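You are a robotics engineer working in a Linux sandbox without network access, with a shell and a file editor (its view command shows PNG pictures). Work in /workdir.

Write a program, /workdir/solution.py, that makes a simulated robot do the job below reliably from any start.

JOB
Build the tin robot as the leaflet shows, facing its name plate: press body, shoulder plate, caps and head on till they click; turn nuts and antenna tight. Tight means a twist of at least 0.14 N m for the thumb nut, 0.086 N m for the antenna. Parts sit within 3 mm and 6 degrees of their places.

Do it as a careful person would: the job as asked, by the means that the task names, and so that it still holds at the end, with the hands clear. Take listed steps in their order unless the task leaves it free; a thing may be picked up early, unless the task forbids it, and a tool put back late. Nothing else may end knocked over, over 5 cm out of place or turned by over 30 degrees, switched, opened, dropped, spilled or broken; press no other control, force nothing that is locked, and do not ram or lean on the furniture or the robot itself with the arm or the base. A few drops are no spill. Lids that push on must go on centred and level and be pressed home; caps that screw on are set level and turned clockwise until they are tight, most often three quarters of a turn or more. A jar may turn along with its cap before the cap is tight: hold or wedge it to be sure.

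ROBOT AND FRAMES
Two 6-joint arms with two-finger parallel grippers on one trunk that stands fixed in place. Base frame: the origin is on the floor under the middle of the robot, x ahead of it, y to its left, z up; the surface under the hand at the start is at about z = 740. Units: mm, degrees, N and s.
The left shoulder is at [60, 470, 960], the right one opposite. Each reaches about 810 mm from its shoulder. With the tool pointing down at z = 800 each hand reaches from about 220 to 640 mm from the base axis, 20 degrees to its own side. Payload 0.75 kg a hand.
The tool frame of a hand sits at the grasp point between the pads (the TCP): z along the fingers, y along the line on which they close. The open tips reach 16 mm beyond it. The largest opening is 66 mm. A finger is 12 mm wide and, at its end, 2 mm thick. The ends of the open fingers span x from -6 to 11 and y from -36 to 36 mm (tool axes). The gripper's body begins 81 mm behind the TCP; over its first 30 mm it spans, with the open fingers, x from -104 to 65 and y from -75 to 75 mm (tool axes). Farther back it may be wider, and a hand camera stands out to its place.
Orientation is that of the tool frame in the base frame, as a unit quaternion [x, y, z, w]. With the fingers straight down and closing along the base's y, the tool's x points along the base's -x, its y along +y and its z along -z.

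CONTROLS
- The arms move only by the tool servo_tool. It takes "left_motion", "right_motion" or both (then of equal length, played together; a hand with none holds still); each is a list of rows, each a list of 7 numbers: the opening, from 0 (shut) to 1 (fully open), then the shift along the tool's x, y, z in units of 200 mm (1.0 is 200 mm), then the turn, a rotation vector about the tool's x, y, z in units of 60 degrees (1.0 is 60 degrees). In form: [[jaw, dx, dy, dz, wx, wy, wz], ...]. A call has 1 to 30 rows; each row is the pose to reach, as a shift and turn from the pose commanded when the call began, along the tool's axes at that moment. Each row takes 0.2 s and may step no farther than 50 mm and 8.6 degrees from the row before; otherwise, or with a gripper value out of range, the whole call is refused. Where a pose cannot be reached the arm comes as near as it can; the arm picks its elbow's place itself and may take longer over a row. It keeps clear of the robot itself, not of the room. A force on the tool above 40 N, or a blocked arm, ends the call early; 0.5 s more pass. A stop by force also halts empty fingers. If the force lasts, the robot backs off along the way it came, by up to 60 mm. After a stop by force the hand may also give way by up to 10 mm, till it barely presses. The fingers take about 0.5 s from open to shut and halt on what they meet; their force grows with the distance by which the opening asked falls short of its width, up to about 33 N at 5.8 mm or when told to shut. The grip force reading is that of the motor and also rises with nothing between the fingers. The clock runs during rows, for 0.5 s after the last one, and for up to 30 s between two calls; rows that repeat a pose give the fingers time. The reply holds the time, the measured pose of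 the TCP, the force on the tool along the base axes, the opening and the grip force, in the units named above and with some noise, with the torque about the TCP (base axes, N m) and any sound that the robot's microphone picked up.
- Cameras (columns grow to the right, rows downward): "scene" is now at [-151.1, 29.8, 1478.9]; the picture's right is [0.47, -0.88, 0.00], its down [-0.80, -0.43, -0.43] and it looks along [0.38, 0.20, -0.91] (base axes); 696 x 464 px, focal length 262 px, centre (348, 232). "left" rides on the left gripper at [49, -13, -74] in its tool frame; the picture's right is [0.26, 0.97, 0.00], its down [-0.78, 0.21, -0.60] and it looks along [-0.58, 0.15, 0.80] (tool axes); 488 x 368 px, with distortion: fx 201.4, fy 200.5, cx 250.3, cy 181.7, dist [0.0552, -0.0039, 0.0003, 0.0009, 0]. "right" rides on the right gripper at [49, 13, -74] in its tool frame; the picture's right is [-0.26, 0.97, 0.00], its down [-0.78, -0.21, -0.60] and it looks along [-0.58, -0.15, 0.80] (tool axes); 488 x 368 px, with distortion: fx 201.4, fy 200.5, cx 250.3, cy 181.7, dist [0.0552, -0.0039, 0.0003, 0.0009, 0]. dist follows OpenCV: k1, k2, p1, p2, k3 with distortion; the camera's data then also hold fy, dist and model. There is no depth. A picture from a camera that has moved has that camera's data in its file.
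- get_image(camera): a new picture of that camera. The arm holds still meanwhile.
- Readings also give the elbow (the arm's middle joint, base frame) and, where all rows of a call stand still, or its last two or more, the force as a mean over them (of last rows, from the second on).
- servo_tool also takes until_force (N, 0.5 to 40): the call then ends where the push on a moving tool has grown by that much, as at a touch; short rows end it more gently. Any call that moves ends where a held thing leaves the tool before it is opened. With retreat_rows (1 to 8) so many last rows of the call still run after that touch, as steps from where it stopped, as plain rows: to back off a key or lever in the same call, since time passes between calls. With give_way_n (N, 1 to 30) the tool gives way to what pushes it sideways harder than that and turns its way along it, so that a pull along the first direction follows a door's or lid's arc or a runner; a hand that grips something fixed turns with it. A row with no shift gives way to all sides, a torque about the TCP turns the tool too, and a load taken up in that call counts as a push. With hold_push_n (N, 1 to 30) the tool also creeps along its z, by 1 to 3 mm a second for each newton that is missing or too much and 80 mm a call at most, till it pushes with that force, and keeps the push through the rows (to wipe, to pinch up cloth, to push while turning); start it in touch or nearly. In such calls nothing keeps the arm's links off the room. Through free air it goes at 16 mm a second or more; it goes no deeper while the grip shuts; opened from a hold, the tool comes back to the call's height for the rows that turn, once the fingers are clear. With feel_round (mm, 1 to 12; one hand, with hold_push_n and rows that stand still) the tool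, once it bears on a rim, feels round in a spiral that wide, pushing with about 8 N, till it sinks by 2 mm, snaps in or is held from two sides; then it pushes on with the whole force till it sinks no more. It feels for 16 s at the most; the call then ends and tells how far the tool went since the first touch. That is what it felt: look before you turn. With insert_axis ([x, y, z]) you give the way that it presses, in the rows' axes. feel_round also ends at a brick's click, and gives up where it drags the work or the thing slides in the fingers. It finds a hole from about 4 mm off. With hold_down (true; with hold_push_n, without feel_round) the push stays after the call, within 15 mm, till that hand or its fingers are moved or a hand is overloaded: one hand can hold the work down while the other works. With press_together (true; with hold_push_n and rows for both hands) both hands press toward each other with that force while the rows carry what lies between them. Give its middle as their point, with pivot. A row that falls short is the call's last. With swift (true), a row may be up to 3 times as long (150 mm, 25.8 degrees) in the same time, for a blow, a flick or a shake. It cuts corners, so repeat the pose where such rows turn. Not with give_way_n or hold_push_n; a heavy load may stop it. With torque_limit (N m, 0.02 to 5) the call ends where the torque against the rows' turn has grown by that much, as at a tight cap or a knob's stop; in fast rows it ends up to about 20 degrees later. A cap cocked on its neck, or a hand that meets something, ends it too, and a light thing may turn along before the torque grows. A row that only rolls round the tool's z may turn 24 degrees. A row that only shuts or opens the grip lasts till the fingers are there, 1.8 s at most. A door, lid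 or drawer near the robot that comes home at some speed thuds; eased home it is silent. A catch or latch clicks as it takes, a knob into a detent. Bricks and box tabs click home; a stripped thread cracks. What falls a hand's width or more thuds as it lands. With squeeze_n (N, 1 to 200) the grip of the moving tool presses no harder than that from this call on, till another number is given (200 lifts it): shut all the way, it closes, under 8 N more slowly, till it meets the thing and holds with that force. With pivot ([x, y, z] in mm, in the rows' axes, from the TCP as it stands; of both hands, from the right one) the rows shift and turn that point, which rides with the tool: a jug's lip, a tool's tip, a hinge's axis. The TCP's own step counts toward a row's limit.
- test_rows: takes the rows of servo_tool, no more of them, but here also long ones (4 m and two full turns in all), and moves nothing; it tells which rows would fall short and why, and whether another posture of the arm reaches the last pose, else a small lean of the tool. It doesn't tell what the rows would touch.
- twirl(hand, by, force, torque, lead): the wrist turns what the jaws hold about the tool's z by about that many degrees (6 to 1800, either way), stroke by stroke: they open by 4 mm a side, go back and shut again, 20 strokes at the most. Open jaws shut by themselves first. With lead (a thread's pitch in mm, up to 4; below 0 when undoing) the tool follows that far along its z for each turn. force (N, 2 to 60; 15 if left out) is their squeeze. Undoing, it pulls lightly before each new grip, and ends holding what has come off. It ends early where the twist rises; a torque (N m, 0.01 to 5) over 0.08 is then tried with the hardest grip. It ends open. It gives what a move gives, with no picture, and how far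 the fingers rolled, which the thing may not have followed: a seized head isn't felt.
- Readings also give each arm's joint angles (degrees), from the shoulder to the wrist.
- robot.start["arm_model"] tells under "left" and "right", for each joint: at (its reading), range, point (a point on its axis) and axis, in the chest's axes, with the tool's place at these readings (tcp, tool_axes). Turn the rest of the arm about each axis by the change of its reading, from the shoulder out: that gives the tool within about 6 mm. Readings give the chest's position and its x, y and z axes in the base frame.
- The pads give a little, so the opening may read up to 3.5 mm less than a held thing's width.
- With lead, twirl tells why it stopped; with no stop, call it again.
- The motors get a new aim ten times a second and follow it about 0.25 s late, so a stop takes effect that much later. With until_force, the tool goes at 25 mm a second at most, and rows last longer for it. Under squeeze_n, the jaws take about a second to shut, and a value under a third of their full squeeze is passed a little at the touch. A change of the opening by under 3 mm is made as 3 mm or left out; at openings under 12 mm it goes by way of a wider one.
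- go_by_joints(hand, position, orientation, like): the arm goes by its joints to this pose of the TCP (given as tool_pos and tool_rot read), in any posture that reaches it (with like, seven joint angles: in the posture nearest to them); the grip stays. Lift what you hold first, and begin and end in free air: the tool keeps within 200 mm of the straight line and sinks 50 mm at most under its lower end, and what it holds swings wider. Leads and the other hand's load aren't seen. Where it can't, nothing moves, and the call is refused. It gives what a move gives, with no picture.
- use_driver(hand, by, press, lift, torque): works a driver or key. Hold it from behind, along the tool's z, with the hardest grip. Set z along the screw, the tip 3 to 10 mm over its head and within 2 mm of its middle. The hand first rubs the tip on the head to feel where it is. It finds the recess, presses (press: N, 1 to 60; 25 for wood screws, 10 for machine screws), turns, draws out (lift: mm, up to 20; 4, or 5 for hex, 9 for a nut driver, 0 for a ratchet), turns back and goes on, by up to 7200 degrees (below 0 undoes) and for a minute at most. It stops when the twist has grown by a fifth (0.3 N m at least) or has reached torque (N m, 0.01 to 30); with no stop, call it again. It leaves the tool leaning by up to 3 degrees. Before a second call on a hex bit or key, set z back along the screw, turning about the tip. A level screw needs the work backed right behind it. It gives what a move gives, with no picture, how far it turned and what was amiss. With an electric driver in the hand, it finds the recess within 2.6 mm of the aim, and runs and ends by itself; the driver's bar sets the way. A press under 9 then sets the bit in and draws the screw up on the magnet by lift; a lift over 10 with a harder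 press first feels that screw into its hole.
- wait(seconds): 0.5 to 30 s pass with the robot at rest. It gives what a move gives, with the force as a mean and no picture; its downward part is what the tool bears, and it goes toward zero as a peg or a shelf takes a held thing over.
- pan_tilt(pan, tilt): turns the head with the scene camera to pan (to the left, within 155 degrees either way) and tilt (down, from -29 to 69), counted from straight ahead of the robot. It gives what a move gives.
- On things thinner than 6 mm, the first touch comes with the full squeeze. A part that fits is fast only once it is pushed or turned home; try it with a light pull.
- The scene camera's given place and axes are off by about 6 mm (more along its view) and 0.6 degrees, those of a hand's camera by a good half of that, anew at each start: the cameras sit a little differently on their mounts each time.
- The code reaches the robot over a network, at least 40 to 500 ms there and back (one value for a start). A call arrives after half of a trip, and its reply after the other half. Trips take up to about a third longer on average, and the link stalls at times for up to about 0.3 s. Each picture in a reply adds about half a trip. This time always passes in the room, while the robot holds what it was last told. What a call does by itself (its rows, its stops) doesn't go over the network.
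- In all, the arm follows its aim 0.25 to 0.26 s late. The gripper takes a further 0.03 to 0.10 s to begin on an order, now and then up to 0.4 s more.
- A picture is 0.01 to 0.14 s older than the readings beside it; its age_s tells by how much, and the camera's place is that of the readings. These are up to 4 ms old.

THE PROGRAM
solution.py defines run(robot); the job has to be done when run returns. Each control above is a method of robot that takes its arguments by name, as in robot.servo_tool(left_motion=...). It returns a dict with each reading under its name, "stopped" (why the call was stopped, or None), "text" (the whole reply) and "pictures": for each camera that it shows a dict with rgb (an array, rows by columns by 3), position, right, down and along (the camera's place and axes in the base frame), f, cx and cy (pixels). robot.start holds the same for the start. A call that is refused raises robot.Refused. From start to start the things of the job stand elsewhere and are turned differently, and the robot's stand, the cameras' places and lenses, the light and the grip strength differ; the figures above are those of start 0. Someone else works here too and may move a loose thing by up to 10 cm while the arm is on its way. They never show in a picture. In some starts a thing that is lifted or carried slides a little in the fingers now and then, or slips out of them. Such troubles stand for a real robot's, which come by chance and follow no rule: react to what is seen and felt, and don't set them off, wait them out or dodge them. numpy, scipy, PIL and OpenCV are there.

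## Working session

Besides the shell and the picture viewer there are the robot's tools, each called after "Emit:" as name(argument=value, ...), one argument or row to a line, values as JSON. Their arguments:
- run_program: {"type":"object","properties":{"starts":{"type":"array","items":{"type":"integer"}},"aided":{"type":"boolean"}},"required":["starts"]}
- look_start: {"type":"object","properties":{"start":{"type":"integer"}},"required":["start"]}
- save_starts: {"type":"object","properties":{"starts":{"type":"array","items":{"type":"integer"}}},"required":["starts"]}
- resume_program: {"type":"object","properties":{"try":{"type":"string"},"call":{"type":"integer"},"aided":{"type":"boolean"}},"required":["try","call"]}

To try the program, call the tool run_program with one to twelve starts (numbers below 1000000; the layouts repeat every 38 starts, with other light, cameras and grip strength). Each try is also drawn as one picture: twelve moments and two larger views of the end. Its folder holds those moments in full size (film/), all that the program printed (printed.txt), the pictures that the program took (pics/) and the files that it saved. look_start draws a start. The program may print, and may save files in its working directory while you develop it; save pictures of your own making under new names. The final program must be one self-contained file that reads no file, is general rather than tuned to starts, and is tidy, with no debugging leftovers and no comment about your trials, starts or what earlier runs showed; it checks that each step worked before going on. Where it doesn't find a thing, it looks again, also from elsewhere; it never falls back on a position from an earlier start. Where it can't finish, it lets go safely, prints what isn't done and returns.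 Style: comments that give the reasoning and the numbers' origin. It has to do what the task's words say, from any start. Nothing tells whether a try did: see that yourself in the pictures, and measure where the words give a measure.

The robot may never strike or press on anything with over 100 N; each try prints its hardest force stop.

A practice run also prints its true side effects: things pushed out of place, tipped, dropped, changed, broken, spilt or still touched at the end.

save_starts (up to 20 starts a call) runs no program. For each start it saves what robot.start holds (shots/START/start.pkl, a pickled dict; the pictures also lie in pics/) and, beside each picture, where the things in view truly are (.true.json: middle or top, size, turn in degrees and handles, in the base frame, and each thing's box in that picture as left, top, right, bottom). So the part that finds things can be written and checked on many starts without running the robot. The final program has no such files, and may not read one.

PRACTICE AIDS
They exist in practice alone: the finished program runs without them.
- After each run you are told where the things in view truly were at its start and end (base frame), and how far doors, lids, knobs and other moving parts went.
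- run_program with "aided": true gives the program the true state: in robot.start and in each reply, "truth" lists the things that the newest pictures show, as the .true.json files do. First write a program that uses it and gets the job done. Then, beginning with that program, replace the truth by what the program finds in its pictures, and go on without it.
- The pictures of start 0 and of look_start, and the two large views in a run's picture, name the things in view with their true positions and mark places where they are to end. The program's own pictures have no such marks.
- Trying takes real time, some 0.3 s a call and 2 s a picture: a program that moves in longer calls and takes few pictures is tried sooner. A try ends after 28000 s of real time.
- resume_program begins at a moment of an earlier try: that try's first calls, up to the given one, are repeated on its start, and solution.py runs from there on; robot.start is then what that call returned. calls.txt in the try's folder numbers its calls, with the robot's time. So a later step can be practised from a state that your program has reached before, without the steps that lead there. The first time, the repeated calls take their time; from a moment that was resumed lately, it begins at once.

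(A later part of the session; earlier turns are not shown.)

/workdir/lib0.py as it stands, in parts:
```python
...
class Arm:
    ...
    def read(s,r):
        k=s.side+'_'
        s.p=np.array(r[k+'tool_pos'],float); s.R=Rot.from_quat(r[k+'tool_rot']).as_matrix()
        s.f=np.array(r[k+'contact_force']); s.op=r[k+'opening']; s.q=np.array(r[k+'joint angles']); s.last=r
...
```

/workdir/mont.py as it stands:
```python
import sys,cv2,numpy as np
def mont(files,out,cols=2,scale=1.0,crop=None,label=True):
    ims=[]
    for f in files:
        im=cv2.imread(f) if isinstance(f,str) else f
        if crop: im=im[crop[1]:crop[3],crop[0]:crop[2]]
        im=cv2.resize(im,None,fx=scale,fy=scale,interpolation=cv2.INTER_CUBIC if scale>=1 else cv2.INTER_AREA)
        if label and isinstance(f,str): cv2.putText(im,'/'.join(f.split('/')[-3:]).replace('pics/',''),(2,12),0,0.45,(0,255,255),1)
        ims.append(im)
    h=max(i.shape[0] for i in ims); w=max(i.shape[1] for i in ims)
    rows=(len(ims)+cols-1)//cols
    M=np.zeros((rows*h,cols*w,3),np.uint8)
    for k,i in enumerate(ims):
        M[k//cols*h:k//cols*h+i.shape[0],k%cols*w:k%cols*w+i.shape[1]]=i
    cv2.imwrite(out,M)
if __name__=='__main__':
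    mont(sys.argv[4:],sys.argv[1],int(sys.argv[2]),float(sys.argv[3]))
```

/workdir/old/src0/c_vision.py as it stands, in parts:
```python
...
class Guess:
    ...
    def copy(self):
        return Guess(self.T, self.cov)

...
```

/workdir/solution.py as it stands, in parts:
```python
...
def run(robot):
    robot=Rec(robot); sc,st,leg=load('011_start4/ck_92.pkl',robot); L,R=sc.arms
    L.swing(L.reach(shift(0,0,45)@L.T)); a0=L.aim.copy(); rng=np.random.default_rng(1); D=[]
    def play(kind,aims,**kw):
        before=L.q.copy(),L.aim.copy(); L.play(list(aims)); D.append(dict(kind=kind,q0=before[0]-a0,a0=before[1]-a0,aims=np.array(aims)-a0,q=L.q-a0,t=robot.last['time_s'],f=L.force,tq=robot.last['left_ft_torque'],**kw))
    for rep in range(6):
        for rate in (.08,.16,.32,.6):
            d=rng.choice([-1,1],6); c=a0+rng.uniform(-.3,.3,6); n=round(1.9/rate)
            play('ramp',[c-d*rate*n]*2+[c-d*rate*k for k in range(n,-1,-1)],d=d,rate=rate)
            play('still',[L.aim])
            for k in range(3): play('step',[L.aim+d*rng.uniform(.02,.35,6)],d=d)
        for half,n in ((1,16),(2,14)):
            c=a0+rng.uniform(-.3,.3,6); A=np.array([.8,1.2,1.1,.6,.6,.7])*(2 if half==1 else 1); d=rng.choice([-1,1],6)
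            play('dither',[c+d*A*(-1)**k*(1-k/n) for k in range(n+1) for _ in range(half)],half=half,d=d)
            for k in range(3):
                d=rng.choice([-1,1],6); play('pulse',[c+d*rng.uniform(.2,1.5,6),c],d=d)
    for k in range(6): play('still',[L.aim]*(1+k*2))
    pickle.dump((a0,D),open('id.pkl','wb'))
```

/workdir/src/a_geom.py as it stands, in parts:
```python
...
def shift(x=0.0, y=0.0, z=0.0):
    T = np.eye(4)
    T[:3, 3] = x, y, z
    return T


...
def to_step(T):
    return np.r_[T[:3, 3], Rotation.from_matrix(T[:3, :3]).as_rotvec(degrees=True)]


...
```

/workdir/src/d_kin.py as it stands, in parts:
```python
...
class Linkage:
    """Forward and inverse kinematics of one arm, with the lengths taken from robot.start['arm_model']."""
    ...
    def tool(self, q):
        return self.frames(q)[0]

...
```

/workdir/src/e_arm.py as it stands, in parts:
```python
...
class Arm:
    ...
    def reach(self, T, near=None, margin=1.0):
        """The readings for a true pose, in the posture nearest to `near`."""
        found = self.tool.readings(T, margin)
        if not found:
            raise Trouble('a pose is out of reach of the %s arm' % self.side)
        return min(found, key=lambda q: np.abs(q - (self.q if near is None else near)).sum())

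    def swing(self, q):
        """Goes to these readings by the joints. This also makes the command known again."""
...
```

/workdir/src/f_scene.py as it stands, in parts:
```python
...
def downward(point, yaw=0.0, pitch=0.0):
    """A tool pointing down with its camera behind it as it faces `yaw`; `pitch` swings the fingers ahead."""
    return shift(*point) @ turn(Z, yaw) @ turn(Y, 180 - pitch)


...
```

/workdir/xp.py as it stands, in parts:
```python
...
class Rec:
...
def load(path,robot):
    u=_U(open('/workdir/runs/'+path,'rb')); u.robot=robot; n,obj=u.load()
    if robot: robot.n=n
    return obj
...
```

Emit:
resume_program(
  try="011_start4",
  call=92,
  aided=true,
)

```text
start 4: the program crashed; ended at 142 s after 22 calls; force stops 0; side effects: tin leg0 is still touched; picture: runs/013_start4/film.png
truly, at the start (base frame, mm): robot stand middle [473.0, 48.0, 790.0], turned 89.0 degrees; robot foot middle [609.0, 535.0, 748.0], turned 17.0 degrees; robot leg middle [460.0, 176.0, 763.0], turned -55.0 degrees; robot foot middle [472.0, 274.0, 748.0], turned 100.0 degrees; robot leg middle [596.0, 176.0, 763.0], turned -75.0 degrees; hip plate middle [346.0, 111.0, 745.0], turned -47.0 degrees; spring motor middle [315.0, 293.0, 757.0], turned 157.0 degrees; chest panel middle [631.0, 401.0, 761.0], turned -84.0 degrees; winding key middle [639.0, 328.0, 763.0], turned -84.0 degrees; robot arm middle [423.0, -224.0, 748.0], turned -83.0 degrees; robot arm middle [579.0, 4.0, 748.0], turned -1.0 degrees; neck ring middle [418.0, -162.0, 745.0], turned -12.0 degrees; crown disc middle [647.0, 157.0, 745.0], turned -103.0 degrees; thumb nut middle [406.0, 301.0, 747.0], turned 54.0 degrees; thumb nut middle [534.0, 212.0, 747.0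], turned -36.0 degrees; robot body middle [440.0, 504.0, 768.0], turned 105.0 degrees
truly, at the end (base frame, mm): robot stand middle [426.0, 91.0, 790.0], turned 69.0 degrees; robot leg middle [413.0, 76.0, 917.0], turned -53.0 degrees; robot foot middle [472.0, 274.0, 748.0], turned 100.0 degrees; robot leg middle [596.0, 176.0, 763.0], turned -75.0 degrees; hip plate middle [333.0, 116.0, 745.0], turned -36.0 degrees; spring motor middle [315.0, 293.0, 757.0], turned 157.0 degrees; chest panel middle [631.0, 401.0, 761.0], turned -84.0 degrees; winding key middle [639.0, 328.0, 763.0], turned -84.0 degrees; robot arm middle [423.0, -224.0, 748.0], turned -83.0 degrees; robot arm middle [579.0, 4.0, 748.0], turned -1.0 degrees; neck ring middle [418.0, -162.0, 745.0], turned -12.0 degrees; crown disc middle [647.0, 157.0, 745.0], turned -103.0 degrees; thumb nut middle [406.0, 301.0, 747.0], turned 54.0 degrees; thumb nut middle [534.0, 212.0, 747.0], turned -36.0 degrees; robot body middle [440.0, 504.0, 768.0], turned 105.0 degrees; shoulder plate middle [329.0, -38.0, 758.0], turned 65.0 degrees
Traceback (most recent call last):
  File "solution.py", line 16, in run
    play('dither',[c+d*A*(-1)**k*(1-k/n) for k in range(n+1) for _ in range(half)],half=half,d=d)
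    ~~~~^^^^^^^^^^^^^^^^^^^^^^^^^^^^^^^^^^^^^^^^^^^^^^^^^^^^^^^^^^^^^^^^^^^^^^^^^^^^^^^^^^^^^^^^^
  File "solution.py", line 7, in play
    before=L.q.copy(),L.aim.copy(); L.play(list(aims)); D.append(dict(kind=kind,q0=before[0]-a0,a0=before[1]-a0,aims=np.array(aims)-a0,q=L.q-a0,t=robot.last['time_s'],f=L.force,tq=robot.last['left_ft_torque'],**kw))
                                    ~~~~~~^^^^^^^^^^^^
  File "/workdir/src/e_arm.py", line 82, in play
    self.take(self.robot.servo_tool(**{self.side + '_motion': rows}, **options))
              ~~~~~~~~~~~~~~~~~~~~~^^^^^^^^^^^^^^^^^^^^^^^^^^^^^^^^^^^^^^^^^^^^
  File "/workdir/xp.py", line 9, in call
    r=f(**kw); s.n+=1; s.last=r
Refused: row 2 steps farther than a row can; nothing moved
```

```bash
cd /workdir && python - <<'E'
from dev import *
a0,D=pickle.load(open('runs/013_start4/id.pkl','rb')); print(a0)
for rate in (.08,.16,.32,.6):
    E=np.array([r['q']-r['aims'][-1] for r in D if r.get('rate')==rate]); S=np.array([r['d'] for r in D if r.get('rate')==rate])
    print('rate',rate)
    for j in range(6): print('  ',j,np.sort(E[S[:,j]>0,j]),np.sort(E[S[:,j]<0,j]))
for h in (1,2):
    print('dither',h); print(np.array([r['q']-r['aims'][-1] for r in D if r.get('half')==h]).T)
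print('still'); print(np.array([(r['q']-r['q0'])*p.get('d',1) for p,r in zip(D,D[1:]) if r['kind']=='still']).T)
E
```

```text
Traceback (most recent call last):
  File "<stdin>", line 2, in <module>
FileNotFoundError: [Errno 2] No such file or directory: 'runs/013_start4/id.pkl'
```

```bash
cd /workdir && sed -i 's/(2 if half==1 else 1)/(1.3 if half==1 else 1)/' solution.py
```

```text
(no output)
```

Emit:
resume_program(
  try="011_start4",
  call=92,
  aided=true,
)

```text
start 4: the program crashed; ended at 328 s after 134 calls; force stops 0; side effects: tin leg0 is still touched; picture: runs/014_start4/film.png
truly, at the start (base frame, mm): robot stand middle [473.0, 48.0, 790.0], turned 89.0 degrees; robot foot middle [609.0, 535.0, 748.0], turned 17.0 degrees; robot leg middle [460.0, 176.0, 763.0], turned -55.0 degrees; robot foot middle [472.0, 274.0, 748.0], turned 100.0 degrees; robot leg middle [596.0, 176.0, 763.0], turned -75.0 degrees; hip plate middle [346.0, 111.0, 745.0], turned -47.0 degrees; spring motor middle [315.0, 293.0, 757.0], turned 157.0 degrees; chest panel middle [631.0, 401.0, 761.0], turned -84.0 degrees; winding key middle [639.0, 328.0, 763.0], turned -84.0 degrees; robot arm middle [423.0, -224.0, 748.0], turned -83.0 degrees; robot arm middle [579.0, 4.0, 748.0], turned -1.0 degrees; neck ring middle [418.0, -162.0, 745.0], turned -12.0 degrees; crown disc middle [647.0, 157.0, 745.0], turned -103.0 degrees; thumb nut middle [406.0, 301.0, 747.0], turned 54.0 degrees; thumb nut middle [534.0, 212.0, 747.0], turned -36.0 degrees; robot body middle [440.0, 504.0, 768.0], turned 105.0 degrees
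truly, at the end (base frame, mm): robot stand middle [426.0, 91.0, 790.0], turned 69.0 degrees; robot foot middle [609.0, 535.0, 748.0], turned 17.0 degrees; robot leg middle [394.0, 72.0, 871.0], turned -53.0 degrees; robot foot middle [472.0, 274.0, 748.0], turned 100.0 degrees; robot leg middle [596.0, 176.0, 763.0], turned -75.0 degrees; hip plate middle [333.0, 116.0, 745.0], turned -36.0 degrees; spring motor middle [315.0, 293.0, 757.0], turned 157.0 degrees; chest panel middle [631.0, 401.0, 761.0], turned -84.0 degrees; winding key middle [639.0, 328.0, 763.0], turned -84.0 degrees; robot arm middle [423.0, -224.0, 748.0], turned -83.0 degrees; robot arm middle [579.0, 4.0, 748.0], turned -1.0 degrees; neck ring middle [418.0, -162.0, 745.0], turned -12.0 degrees; crown disc middle [647.0, 157.0, 745.0], turned -103.0 degrees; thumb nut middle [406.0, 301.0, 747.0], turned 54.0 degrees; thumb nut middle [534.0, 212.0, 747.0], turned -36.0 degrees; robot body middle [440.0, 504.0, 768.0], turned 105.0 degrees
Traceback (most recent call last):
  File "solution.py", line 16, in run
    play('dither',[c+d*A*(-1)**k*(1-k/n) for k in range(n+1) for _ in range(half)],half=half,d=d)
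    ~~~~^^^^^^^^^^^^^^^^^^^^^^^^^^^^^^^^^^^^^^^^^^^^^^^^^^^^^^^^^^^^^^^^^^^^^^^^^^^^^^^^^^^^^^^^^
  File "solution.py", line 7, in play
    before=L.q.copy(),L.aim.copy(); L.play(list(aims)); D.append(dict(kind=kind,q0=before[0]-a0,a0=before[1]-a0,aims=np.array(aims)-a0,q=L.q-a0,t=robot.last['time_s'],f=L.force,tq=robot.last['left_ft_torque'],**kw))
                                    ~~~~~~^^^^^^^^^^^^
  File "/workdir/src/e_arm.py", line 82, in play
    self.take(self.robot.servo_tool(**{self.side + '_motion': rows}, **options))
              ~~~~~~~~~~~~~~~~~~~~~^^^^^^^^^^^^^^^^^^^^^^^^^^^^^^^^^^^^^^^^^^^^
  File "/workdir/xp.py", line 9, in call
    r=f(**kw); s.n+=1; s.last=r
Refused: row 2 steps farther than a row can; nothing moved
```

```bash
cd /workdir && python - <<'E'
from dev import *
a0,D=pickle.load(open('runs/014_start4/id.pkl','rb')); print(a0)
for rate in (.08,.16,.32,.6):
    E=np.array([r['q']-r['aims'][-1] for r in D if r.get('rate')==rate]); S=np.array([r['d'] for r in D if r.get('rate')==rate])
    print('rate',rate)
    for j in range(6): print('  ',j,np.sort(E[S[:,j]>0,j]),np.sort(E[S[:,j]<0,j]))
for h in (1,2):
    print('dither',h); print(np.array([r['q']-r['aims'][-1] for r in D if r.get('half')==h]).T)
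print('still'); print(np.array([(r['q']-r['q0'])*p.get('d',1) for p,r in zip(D,D[1:]) if r['kind']=='still']).T)
E
```

```text
Traceback (most recent call last):
  File "<stdin>", line 2, in <module>
FileNotFoundError: [Errno 2] No such file or directory: 'runs/014_start4/id.pkl'
```

```bash
cd /workdir && cat > rebuild.py <<'E'
from xp import *
import re
txt=open('runs/014_start4/log.txt').read().split('\n#')
reps=[]
for b in txt:
    r={'text':b,'stopped':None}
    for l in b.split('\n')[1:]:
        if ': ' in l:
            k,v=l.split(': ',1)
            try: r[k]=eval(v)
            except: r[k]=v
    reps.append(r)
class Fake:
    start={}; Refused=Exception
    def __init__(s): s.it=iter(reps)
    def servo_tool(s,**k): return next(s.it)
    go_by_joints=servo_tool
src=open('runs/014_start4/solution.py').read().replace("D=[]","global D,a0_; D=[]; a0_=a0")
exec(src)
os.chdir('/tmp')
try: run(Fake())
except StopIteration: pass
pickle.dump((a0_,D),open('/workdir/runs/014_start4/id.pkl','wb'))
for r in D[:60]: print(r['kind'],len(r['aims']),r['q']-r['aims'][-1],r['q']-r['q0'] if r['kind'] in('step','still','pulse') else r['d'],r['f'])
print(set(k for r in reps for k in r))
E
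python rebuild.py
```

```text
ramp 27 [ 0.45  0.49  0.06 -0.18  0.11  0.14] [-1  1  1  1 -1 -1] [ 0.7 -1.9  1.9]
still 1 [ 0.45  0.51  0.09 -0.22  0.12  0.15] [ 0.    0.03  0.03 -0.05  0.01  0.  ] [ 0.53 -1.48  2.44]
step 1 [ 0.45  0.29  0.31 -0.36 -0.06  0.25] [-0.03  0.04  0.43 -0.01 -0.45 -0.02] [ 0.8 -1.2  2.5]
step 1 [ 0.39  0.69  0.2  -0.21  0.26  0.23] [-0.23  0.47  0.03  0.24  0.21 -0.28] [-0.8  1.3  0.6]
step 1 [ 0.34  0.67 -0.13 -0.06  0.38  0.17] [-0.16  0.16  0.02  0.48 -0.13 -0.26] [-1.5  0.5  1.7]
ramp 15 [-0.42  2.49 -0.4   0.23  0.5  -0.3 ] [ 1 -1  1 -1 -1  1] [ 8.6 -7.7  0. ]
still 1 [-0.41  2.44 -0.33  0.23  0.46 -0.29] [ 0.01 -0.05  0.07  0.   -0.04  0.  ] [ 7.49 -7.47 -0.09]
step 1 [-0.28  2.32 -0.13 -0.05  0.16 -0.29] [ 0.16 -0.32  0.38 -0.32 -0.53  0.3 ] [ 8.1 -9.6  0.5]
step 1 [-0.47  2.1   0.14  0.15  0.12 -0.43] [ 0.03 -0.32  0.57  0.01 -0.23  0.13] [ 8.6 -8.2  0.8]
step 1 [-0.46  2.18  0.03  0.34  0.19 -0.56] [ 0.08 -0.22  0.13 -0.09 -0.02  0.15] [ 6.2 -6.7  0.9]
ramp 9 [ 0.25  1.95  1.13  0.2   0.12 -0.21] [-1 -1 -1 -1 -1  1] [-0.4  0.1 -2.7]
still 1 [ 0.22  1.93  1.09  0.19  0.13 -0.22] [-0.02 -0.02 -0.04 -0.01  0.   -0.01] [-1.66  0.81 -2.98]
step 1 [ 0.48  1.89  1.16  0.09 -0.25 -0.16] [-0.   -0.34 -0.04 -0.19 -0.61  0.34] [ 3.5 -3.8 -1.8]
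step 1 [ 0.36  1.86  0.77  0.07  0.31 -0.3 ] [-0.46 -0.1  -0.57 -0.34  0.4   0.08] [-3.   2.9 -3.2]
step 1 [ 0.38  2.12  0.73  0.01  0.41 -0.08] [-0.01  0.02 -0.37 -0.36 -0.22  0.45] [-1.3  1.6 -3.3]
ramp 6 [ 0.36  2.12  0.12 -0.27 -0.12  0.28] [-1 -1  1  1  1 -1] [ 6.9 -9.6  0.4]
still 1 [ 0.33  2.08  0.19 -0.13 -0.12  0.25] [-0.03 -0.04  0.07  0.14 -0.   -0.02] [ 6.86 -8.65  0.14]
step 1 [ 0.33  2.11  0.12 -0.14 -0.15  0.37] [-0.24 -0.05  0.08  0.01  0.08 -0.05] [ 5.1 -6.9 -1.1]
step 1 [ 0.29  2.08  0.22 -0.16 -0.09  0.42] [-0.09 -0.26  0.24  0.25  0.29 -0.11] [ 3.8 -4.9 -0.8]
step 1 [ 0.37  2.23  0.01 -0.28  0.1   0.29] [-0.23 -0.08  0.08  0.01  0.39 -0.21] [ 6.6 -8.5  1. ]
dither 17 [-0.08  1.42  0.41  0.03  0.02 -0.15] [-1  1  1 -1 -1 -1] [ 5.1 -3.9  1.6]
pulse 2 [-0.23  1.33  0.07 -0.07  0.24 -0.16] [-0.15 -0.09 -0.34 -0.09  0.22 -0.01] [ 4.2 -4.2  0.4]
pulse 2 [-0.23  1.33  0.27 -0.08 -0.11 -0.38] [ 0.   -0.    0.2  -0.02 -0.35 -0.22] [ 6.2 -5.2  1.9]
pulse 2 [ 0.41  1.36  1.03  0.03 -0.4  -0.14] [ 0.64  0.03  0.76  0.12 -0.29  0.24] [ 6.1 -7.9  1.3]
dither 30 [-0.09  1.18  0.4   0.1   0.22 -0.33] [-1  1 -1 -1  1 -1] [-0.6  0.9 -0.7]
pulse 2 [-0.05  1.17  0.59 -0.37  0.02  0.32] [ 0.04 -0.01  0.19 -0.47 -0.2   0.65] [-0.5  0.9 -1.8]
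pulse 2 [-0.08  1.22  1.1   0.12  0.06  0.22] [-0.03  0.05  0.52  0.49  0.03 -0.1 ] [-0.5  0.8 -0.7]
pulse 2 [ 0.07  1.17  0.85 -0.1   0.48 -0.12] [ 0.15 -0.05 -0.26 -0.22  0.42 -0.34] [-4.8  5.6 -2. ]
ramp 27 [-0.36  0.45  0.33  0.08 -0.18  0.26] [ 1  1  1 -1  1 -1] [ 2.5 -1.7  2.8]
still 1 [-0.36  0.42  0.45  0.08 -0.25  0.26] [ 0.01 -0.03  0.12  0.   -0.07  0.  ] [ 1.37 -1.38  2.27]
step 1 [-0.36  0.37  0.39  0.22 -0.37  0.13] [ 0.21  0.24  0.17 -0.    0.16 -0.16] [1.6 0.  1.2]
step 1 [-0.19  0.41  0.44 -0.04 -0.34  0.34] [ 0.34  0.18  0.23 -0.32  0.12  0.01] [ 2.6 -1.3  1.5]
step 1 [-0.34  0.83  0.3   0.12  0.3   0.23] [-0.    0.7   0.07 -0.15  0.9  -0.32] [-5.3  4.3 -1. ]
ramp 15 [ 0.28  2.23  0.84 -0.    0.08  0.36] [-1 -1 -1  1  1 -1] [ 1.7 -3.2 -2. ]
still 1 [ 0.27  2.04  0.81 -0.01 -0.01  0.42] [-0.02 -0.2  -0.03 -0.   -0.09  0.06] [ 2.55 -3.22 -2.09]
step 1 [ 0.26  2.07  0.91 -0.    0.07  0.12] [-0.04 -0.05 -0.14  0.21  0.15 -0.64] [-1.3  1.2 -3.5]
step 1 [ 0.34  2.23  0.69 -0.25  0.34  0.19] [ 0.01 -0.02 -0.29  0.    0.38  0.01] [-0.8  0.7 -2.8]
step 1 [0.19 2.21 0.68 0.09 0.04 0.26] [-0.18 -0.1  -0.1   0.54 -0.13 -0.27] [ 1.9 -2.9 -2.4]
ramp 9 [ 0.37  0.36  1.4  -0.24  0.01 -0.27] [-1  1 -1  1 -1  1] [-6.1  7.2 -2.1]
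still 1 [ 0.38  0.37  1.38 -0.27 -0.04 -0.27] [ 0.    0.01 -0.01 -0.03 -0.04  0.  ] [-6.58  7.26 -1.65]
step 1 [ 0.22  0.59  0.93 -0.05  0.24 -0.35] [-0.37  0.32 -0.56  0.33  0.22  0.19] [-4.4  5.9 -0.5]
step 1 [ 0.42  0.37  0.94 -0.17  0.27 -0.33] [-0.04  0.01 -0.02  0.05 -0.22  0.08] [-5.9  5.3 -0.9]
step 1 [ 0.3   0.65  0.88  0.05  0.43 -0.37] [-0.27  0.3  -0.11  0.31  0.01  0.13] [-7.1  6.9 -2.6]
ramp 6 [-0.37  0.5   1.05  0.35 -0.09  0.21] [ 1  1 -1 -1  1 -1] [-4.8  6.9 -0.9]
still 1 [-0.36  0.54  1.01  0.3  -0.07  0.22] [ 0.01  0.04 -0.04 -0.05  0.02  0.01] [-5.74  6.46 -1.4 ]
step 1 [-0.22  0.67  0.83 -0.09  0.08  0.23] [ 0.21  0.28 -0.31 -0.7   0.31 -0.04] [-5.8  7.1 -1.6]
step 1 [-0.42  0.69  0.79  0.    0.19  0.07] [ 0.13  0.25 -0.1   0.04  0.28 -0.2 ] [-5.8  7.7 -2.4]
step 1 [-0.4   0.5   0.78  0.23 -0.25  0.29] [ 0.24  0.03 -0.04 -0.06 -0.17 -0.11] [ 0.4 -0.4  1.4]
dither 17 [-0.21  1.24  0.42 -0.02  0.   -0.26] [-1  1  1  1 -1 -1] [ 2.2 -0.7  0. ]
pulse 2 [-0.02  1.24  0.41 -0.18  0.05 -0.16] [ 0.19  0.   -0.   -0.15  0.05  0.1 ] [ 2.9 -3.7  0. ]
pulse 2 [-0.01  1.28  0.61 -0.17 -0.37  0.01] [ 0.02  0.04  0.2   0.01 -0.41  0.18] [ 4.  -5.2  1.5]
pulse 2 [-0.01  1.23  0.69  0.04 -0.2  -0.  ] [-0.   -0.05  0.08  0.21  0.17 -0.01] [ 1.  -2.  -0.8]
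dither 30 [-0.04  1.19  0.71 -0.09 -0.16 -0.05] [-1 -1  1  1 -1  1] [ 4.  -4.5  0.7]
pulse 2 [-0.27  1.17  0.49 -0.35 -0.06  0.4 ] [-0.22 -0.02 -0.22 -0.26  0.1   0.45] [0.6 1.2 0. ]
pulse 2 [-0.22  1.15  0.74 -0.27  0.23 -0.18] [ 0.05 -0.02  0.25  0.09  0.3  -0.57] [-4.   4.8 -2.7]
pulse 2 [ 0.01  1.22  0.49  0.13  0.6  -0.14] [ 0.22  0.06 -0.25  0.4   0.36  0.03] [-3.6  3.3 -1.6]
ramp 27 [-0.29  0.46  0.14  0.03  0.04 -0.26] [ 1  1  1 -1 -1  1] [ 1.6 -1.4  2. ]
still 1 [-0.28  0.46  0.2   0.03 -0.   -0.26] [ 0.01 -0.    0.06  0.   -0.04  0.  ] [ 0.75 -0.89  2.04]
step 1 [-0.36  0.36  0.58  0.11 -0.46 -0.23] [ 0.15  0.05  0.63 -0.01 -0.59  0.23] [ 1.3 -1.8  2. ]
step 1 [-0.25  0.55  0.45  0.02  0.16 -0.01] [ 0.27  0.25  0.2  -0.33  0.32  0.36] [-1.8  3.2 -0.6]
{'left_opening', 'left_tool_rot', 'left_joint angles', 'right_contact_force', 'left_elbow', 'right_elbow', 'left_gripper_force', "left joints allow a turn about the tool's z of", 'left_mean force', 'left_ft_torque', 'chest axes', 'right_opening', 'right_ft_torque', 'left_contact_force', 'right_tool_pos', 'right_mean force', 'right_joint angles', 'right_gripper_force', 'text', 'stopped', 'time_s', 'chest position', 'left hand out of reach, approached as far as the arm can', 'left_tool_pos', 'right_tool_rot', 'head pan, tilt'}
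```

```bash
cd /workdir && grep -n -B3 -A3 'out of reach' runs/014_start4/log.txt | cut -c1-200 | head -40; python - <<'E'
from dev import *
a0,D=pickle.load(open('runs/014_start4/id.pkl','rb')); print(a0)
lk=Linkage(pickle.load(open('shots/4/start.pkl','rb')),'left')
for i,r in enumerate(D):
    if r['kind']=='step' and i<75:
        d=r['aims'][-1]-r['a0']; m=r['q']-r['q0']; T0=lk.tool(a0+r['a0']); T1=lk.tool(a0+r['q0'])
        print(i,d,m,'|',to_step(inv(T0)@lk.tool(a0+r['aims'][-1])),to_step(inv(T1)@lk.tool(a0+r['q'])))
for i,r in enumerate(D):
    if r['kind']=='dither': print(i,r['q']-r['aims'][-1])
E
```

```text
2237-left_gripper_force: 28.3
2238-left_joint angles: [50.1, 36.9, 0.0, 60.5, 2.1, 79.9, 20.9]
2239-left_elbow: [206.0, 295.1, 1164.1]
2240:left hand out of reach, approached as far as the arm can: row 1 (row 1: the arm would meet the other arm; short by 4.0 mm and 0.0 degrees)
2241-right_tool_pos: [385.0, 16.6, 928.3]
2242-right_tool_rot: [-0.56, 0.733, 0.199, 0.331]
2243-right_contact_force: [0.2, 0.3, 0.1]
--
2350-left_gripper_force: 28.2
2351-left_joint angles: [50.2, 37.8, 0.0, 61.5, 2.3, 80.0, 20.3]
2352-left_elbow: [207.9, 293.0, 1159.9]
2353:left hand out of reach, approached as far as the arm can: row 2 (row 2: the arm would meet the other arm; short by 14.0 mm and 2.0 degrees)
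2354-right_tool_pos: [385.0, 16.7, 928.3]
2355-right_tool_rot: [-0.56, 0.733, 0.199, 0.331]
2356-right_contact_force: [-0.1, -0.3, -0.4]
--
2373-left_gripper_force: 27.9
2374-left_joint angles: [50.2, 37.9, 0.0, 61.6, 2.3, 80.0, 20.4]
2375-left_elbow: [208.1, 292.0, 1160.0]
2376:left hand out of reach, approached as far as the arm can: row 1 (row 1: the arm would meet the other arm; short by 24.0 mm and 5.0 degrees)
2377-right_tool_pos: [385.0, 16.7, 928.3]
2378-right_tool_rot: [-0.56, 0.733, 0.199, 0.331]
2379-right_contact_force: [-1.0, 0.0, -1.0]
--
2396-left_gripper_force: 28.1
2397-left_joint angles: [50.2, 37.9, 0.0, 61.6, 2.3, 80.0, 20.4]
2398-left_elbow: [208.1, 292.0, 1160.0]
2399:left hand out of reach, approached as far as the arm can: row 1 (row 1: the arm would meet the other arm; short by 5.0 mm and 0.0 degrees)
2400-right_tool_pos: [385.0, 16.7, 928.3]
2401-right_tool_rot: [-0.56, 0.733, 0.199, 0.331]
2402-right_contact_force: [0.1, 0.1, 0.4]
--
2441-left_gripper_force: 28.0
2442-left_joint angles: [50.2, 38.5, 0.0, 61.4, 2.3, 80.2, 20.9]
2443-left_elbow: [210.0, 290.9, 1157.8]
2444:left hand out of reach, approached as far as the arm can: row 1 (row 1: the arm would meet the other arm; short by 14.0 mm and 1.0 degrees)
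2445-right_tool_pos: [386.2, 15.6, 928.0]
2446-right_tool_rot: [-0.56, 0.734, 0.197, 0.331]
2447-right_contact_force: [0.6, -0.3, -0.9]
--
[48.39 35.15 58.38  0.93 81.8  19.03]
2 [-0.03  0.27  0.2   0.13 -0.28 -0.12] [-0.03  0.04  0.43 -0.01 -0.45 -0.02] | [ 0.13 -0.06  3.53  0.06  0.22  0.06] [ 0.12  0.45  2.59 -0.02  0.01 -0.02]
3 [-0.17  0.06  0.15  0.09 -0.11 -0.27] [-0.23  0.47  0.03  0.24  0.21 -0.28] | [-0.12  1.36  1.36  0.03  0.12  0.08] [ 0.76  1.77  4.51 -0.02  0.74  0.  ]
4 [-0.11  0.18  0.34  0.34 -0.26 -0.2 ] [-0.16  0.16  0.02  0.48 -0.13 -0.26] | [0.7  0.21 3.43 0.22 0.35 0.02] [-0.21 -0.23  1.51  0.43  0.18  0.03]
7 [ 0.03 -0.19  0.17 -0.04 -0.23  0.3 ] [ 0.16 -0.32  0.38 -0.32 -0.53  0.3 ] | [-0.17 -0.26 -0.92  0.05 -0.25 -0.26] [-0.34 -0.57 -0.97 -0.14 -0.54 -0.1 ]
8 [ 0.22 -0.11  0.3  -0.19 -0.19  0.27] [ 0.03 -0.32  0.57  0.01 -0.23  0.13] | [ 0.96 -1.1   0.59 -0.16 -0.05 -0.03] [ 1.35  0.18 -0.06  0.    0.02 -0.11]
9 [ 0.07 -0.29  0.25 -0.28 -0.08  0.28] [ 0.08 -0.22  0.13 -0.09 -0.02  0.15] | [ 0.37  0.45 -1.43 -0.21 -0.21 -0.17] [ 0.45 -0.32 -1.32 -0.05 -0.12 -0.06]
12 [-0.26 -0.3  -0.11 -0.09 -0.23  0.29] [-0.   -0.34 -0.04 -0.19 -0.61  0.34] | [-2.36  2.03 -3.39  0.11 -0.64 -0.52] [-2.61 -0.25 -3.33  0.15 -0.99 -0.31]
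13 [-0.34 -0.07 -0.18 -0.32 -0.16  0.21] [-0.46 -0.1  -0.57 -0.34  0.4   0.08] | [-2.73  3.55 -1.63 -0.19 -0.5  -0.5 ] [-2.82  4.72 -3.93 -0.25 -0.37 -0.48]
14 [-0.03 -0.24 -0.32 -0.29 -0.31  0.24] [-0.01  0.02 -0.37 -0.36 -0.22  0.45] | [-2.97  0.26 -3.97  0.02 -0.92 -0.22] [-2.63  0.48 -1.79 -0.14 -0.66 -0.41]
17 [-0.25 -0.08  0.15  0.02  0.11 -0.16] [-0.24 -0.05  0.08  0.01  0.08 -0.05] | [ 0.15  2.43  0.02 -0.06  0.17 -0.09] [-0.21  2.29 -0.06 -0.04  0.1  -0.2 ]
18 [-0.05 -0.23  0.15  0.26  0.24 -0.16] [-0.09 -0.26  0.24  0.25  0.29 -0.11] | [ 1.3   0.02 -1.38  0.19  0.22  0.07] [ 1.7   0.6  -1.17  0.14  0.33 -0.02]
19 [-0.31 -0.23  0.29  0.13  0.2  -0.08] [-0.23 -0.08  0.08  0.01  0.39 -0.21] | [ 0.86  2.8  -0.68  0.02  0.27 -0.24] [ 0.84  2.51 -0.39 -0.12  0.36 -0.02]
30 [ 0.22  0.29  0.23 -0.14  0.27 -0.03] [ 0.21  0.24  0.17 -0.    0.16 -0.16] | [ 2.58 -0.68  3.88 -0.37  0.71  0.26] [ 2.06 -1.29  3.13 -0.18  0.54  0.37]
31 [ 0.17  0.14  0.18 -0.06  0.09 -0.21] [ 0.34  0.18  0.23 -0.32  0.12  0.01] | [ 1.58 -0.83  2.27 -0.18  0.38  0.38] [ 2.2  -1.34  2.94 -0.46  0.41  0.37]
32 [ 0.15  0.28  0.22 -0.3   0.26 -0.22] [-0.    0.7   0.07 -0.15  0.9  -0.32] | [ 2.06  0.44  3.76 -0.52  0.63  0.4 ] [ 3.64  1.98  6.86 -0.69  1.54  0.33]
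35 [-0.03 -0.08 -0.24  0.21  0.07 -0.33] [-0.04 -0.05 -0.14  0.21  0.15 -0.64] | [-0.64 -0.72 -2.03  0.28 -0.17  0.28] [ 0.03 -0.39 -1.2   0.21  0.03  0.57]
36 [-0.07 -0.19 -0.07  0.26  0.11 -0.06] [ 0.01 -0.02 -0.29  0.    0.38  0.01] | [ 0.02 -0.28 -2.13  0.28 -0.06 -0.04] [ 0.13 -0.15 -1.7  -0.02  0.06  0.01]
37 [-0.04 -0.08 -0.08  0.2   0.17 -0.34] [-0.18 -0.1  -0.1   0.54 -0.13 -0.27] | [ 0.28 -0.31 -1.17  0.18  0.07  0.28] [-0.84 -0.49 -1.46  0.6  -0.14  0.02]
40 [-0.22  0.11 -0.11  0.12 -0.05  0.26] [-0.37  0.32 -0.56  0.33  0.22  0.19] | [-1.05  1.39  0.41  0.11 -0.02 -0.5 ] [-2.    1.75  0.05  0.3   0.08 -0.6 ]
41 [-0.23  0.22 -0.03  0.16 -0.25  0.07] [-0.04  0.01 -0.02  0.05 -0.22  0.08] | [-1.3   1.33  1.87  0.15 -0.01 -0.33] [-0.85 -0.09 -0.06  0.12 -0.2  -0.13]
42 [-0.15  0.03 -0.05  0.09 -0.16  0.17] [-0.27  0.3  -0.11  0.31  0.01  0.13] | [-1.04  0.77 -0.02  0.13 -0.14 -0.33] [-0.67  1.33  2.2   0.21  0.28 -0.45]
45 [ 0.06  0.15 -0.13 -0.31  0.16 -0.05] [ 0.21  0.28 -0.31 -0.7   0.31 -0.04] | [-0.03  0.5   0.7  -0.34  0.07  0.15] [-0.15  0.49  0.99 -0.73  0.04  0.34]
46 [ 0.33  0.23 -0.06 -0.06  0.17 -0.05] [ 0.13  0.25 -0.1   0.04  0.28 -0.2 ] | [ 1.47 -2.49  1.84 -0.14  0.32  0.38] [ 1.14 -0.96  1.79 -0.1   0.42  0.32]
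47 [ 0.23  0.22 -0.03 -0.29  0.28 -0.32] [ 0.24  0.03 -0.04 -0.06 -0.17 -0.11] | [ 1.36 -0.72  1.95 -0.41  0.36  0.59] [ 0.01 -2.2   0.06  0.01 -0.18  0.36]
58 [ 0.23  0.15  0.24 -0.09 -0.14  0.2 ] [ 0.15  0.05  0.63 -0.01 -0.59  0.23] | [ 1.25 -1.48  2.64 -0.15  0.22  0.04] [ 1.05 -1.03  3.68 -0.03  0.08 -0.09]
59 [ 0.16  0.06  0.34 -0.25 -0.29  0.14] [ 0.27  0.25  0.2  -0.33  0.32  0.36] | [ 0.66 -0.43  2.33 -0.26  0.02  0.06] [ 2.57 -0.55  3.39 -0.55  0.63 -0.04]
60 [ 0.33  0.29  0.34 -0.09 -0.18  0.15] [ 0.24  0.25  0.05 -0.01 -0.23  0.01] | [ 2.   -2.24  4.47 -0.21  0.41  0.19] [ 0.39 -2.13  2.64 -0.03  0.08  0.23]
63 [-0.29  0.17  0.11 -0.11  0.33 -0.34] [-0.12  0.01  0.57 -0.35 -0.15 -0.09] | [ 0.65  3.54  2.13 -0.33  0.53  0.06] [ 1.04  2.87  3.02 -0.48  0.29  0.02]
64 [-0.23  0.11  0.25 -0.09  0.13 -0.2 ] [-0.35  0.14  0.23  0.07  0.74 -0.36] | [ 0.7   2.92  2.32 -0.26  0.43 -0.03] [ 2.49  4.06  2.43 -0.31  1.07 -0.  ]
65 [-0.15  0.14  0.34 -0.08  0.22 -0.03] [-0.11  0.15  0.15 -0.02 -0.07 -0.1 ] | [ 1.65  2.38  2.99 -0.3   0.63 -0.12] [ 0.13  1.18  2.16 -0.09  0.21 -0.01]
68 [ 0.25 -0.12  0.19 -0.11  0.15  0.2 ] [ 0.19 -0.23  0.43  0.06 -0.01  0.31] | [ 1.83 -1.5  -0.12 -0.15  0.18  0.07] [ 2.14 -1.31  0.05 -0.    0.2  -0.14]
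69 [ 0.07 -0.11  0.16 -0.18  0.28  0.23] [ 0.05 -0.04  0.04 -0.06  0.31  0.03] | [ 1.51  0.45 -0.21 -0.27  0.26 -0.14] [ 1.23  0.14 -0.14 -0.16  0.27  0.03]
70 [ 0.21 -0.31  0.09 -0.05  0.15  0.07] [ 0.18 -0.14  0.14 -0.2   0.15  0.25] | [ 1.2  -1.44 -2.39 -0.01 -0.08  0.15] [ 1.27 -0.62 -0.52 -0.23  0.08 -0.04]
73 [ 0.07  0.32  0.07  0.27  0.12 -0.14] [ 0.    0.44 -0.01  0.2   0.08 -0.44] | [ 1.47 -1.15  3.38  0.09  0.58  0.17] [ 0.8  -0.4   4.08  0.02  0.55  0.41]
74 [ 0.2   0.33  0.02  0.07  0.26 -0.15] [0.06 0.11 0.11 0.16 0.03 0.02] | [ 1.88 -1.54  3.18 -0.11  0.6   0.33] [ 0.97 -0.78  1.6   0.07  0.29  0.01]
20 [-0.08  1.42  0.41  0.03  0.02 -0.15]
24 [-0.09  1.18  0.4   0.1   0.22 -0.33]
48 [-0.21  1.24  0.42 -0.02  0.   -0.26]
52 [-0.04  1.19  0.71 -0.09 -0.16 -0.05]
76 [-0.05  1.04  1.1  -0.14 -0.39  0.04]
80 [ 0.07  1.13  0.92 -0.09 -0.47 -0.05]
104 [ 1.6   2.45  2.81  1.45 -1.71  1.52]
108 [ 1.81  3.51  2.92  1.11 -1.82  2.  ]
```

```bash
cd /workdir && cat > solution.py <<'E'
import sys; sys.path.insert(0,'/workdir')
from xp import *
def run(robot):
    robot=Rec(robot); sc,st,leg=load('011_start4/ck_92.pkl',robot); L,R=sc.arms
    R.swing(R.reach(downward([300,-250,950],30)))
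    L.swing(L.reach(shift(0,0,45)@L.T)); a0=L.aim.copy(); rng=np.random.default_rng(1); D=[]
    def play(kind,aims,**kw):
        before=L.q.copy(),L.aim.copy(); L.play(list(aims)); D.append(dict(kind=kind,q0=before[0]-a0,a0=before[1]-a0,aims=np.array(aims)-a0,q=L.q-a0,t=robot.last['time_s'],f=L.force,tq=robot.last['left_ft_torque'],**kw))
        open('out.txt','a').write('%s %s %s %s %s\n'%(kind,L.aim-before[1],L.q-before[0],L.q-L.aim,L.force))
    E=np.eye(6)
    for k in range(4): play('tiny',[L.aim+E[5]*.002])
    for k in range(4): play('roll',[L.aim+E[5]*3*(-1)**k])
    for j in (4,0,1,2,3):
        for k in range(8): play('j%d'%j,[L.aim+E[j]*.2])
        for k in range(3): play('j%d'%j,[L.aim-E[j]*.5])
    pickle.dump((a0,D),open('id.pkl','wb'))
E
```

```text
(no output)
```

Emit:
resume_program(
  try="011_start4",
  call=92,
  aided=true,
)

```text
start 4: the program ran to its end; ended at 177 s after 65 calls; force stops 0; side effects: tin leg0 is still touched; picture: runs/015_start4/film.png
truly, at the start (base frame, mm): robot stand middle [473.0, 48.0, 790.0], turned 89.0 degrees; robot foot middle [609.0, 535.0, 748.0], turned 17.0 degrees; robot leg middle [460.0, 176.0, 763.0], turned -55.0 degrees; robot foot middle [472.0, 274.0, 748.0], turned 100.0 degrees; robot leg middle [596.0, 176.0, 763.0], turned -75.0 degrees; hip plate middle [346.0, 111.0, 745.0], turned -47.0 degrees; spring motor middle [315.0, 293.0, 757.0], turned 157.0 degrees; chest panel middle [631.0, 401.0, 761.0], turned -84.0 degrees; winding key middle [639.0, 328.0, 763.0], turned -84.0 degrees; robot arm middle [423.0, -224.0, 748.0], turned -83.0 degrees; robot arm middle [579.0, 4.0, 748.0], turned -1.0 degrees; neck ring middle [418.0, -162.0, 745.0], turned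 -12.0 degrees; crown disc middle [647.0, 157.0, 745.0], turned -103.0 degrees; thumb nut middle [406.0, 301.0, 747.0], turned 54.0 degrees; thumb nut middle [534.0, 212.0, 747.0], turned -36.0 degrees; robot body middle [440.0, 504.0, 768.0], turned 105.0 degrees
truly, at the end (base frame, mm): robot stand middle [426.0, 91.0, 790.0], turned 69.0 degrees; robot leg middle [411.0, 73.0, 916.0], turned -53.0 degrees; robot foot middle [472.0, 274.0, 748.0], turned 100.0 degrees; robot leg middle [596.0, 176.0, 763.0], turned -75.0 degrees; hip plate middle [333.0, 116.0, 745.0], turned -36.0 degrees; spring motor middle [315.0, 293.0, 757.0], turned 157.0 degrees; chest panel middle [631.0, 401.0, 761.0], turned -84.0 degrees; winding key middle [639.0, 328.0, 763.0], turned -84.0 degrees; robot arm middle [423.0, -224.0, 748.0], turned -83.0 degrees; robot arm middle [579.0, 4.0, 748.0], turned -1.0 degrees; neck ring middle [418.0, -162.0, 745.0], turned -12.0 degrees; crown disc middle [647.0, 157.0, 745.0], turned -103.0 degrees; thumb nut middle [406.0, 301.0, 747.0], turned 54.0 degrees; thumb nut middle [534.0, 212.0, 747.0], turned -36.0 degrees; robot body middle [440.0, 504.0, 768.0], turned 105.0 degrees; shoulder plate middle [329.0, -38.0, 758.0], turned 65.0 degrees
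```

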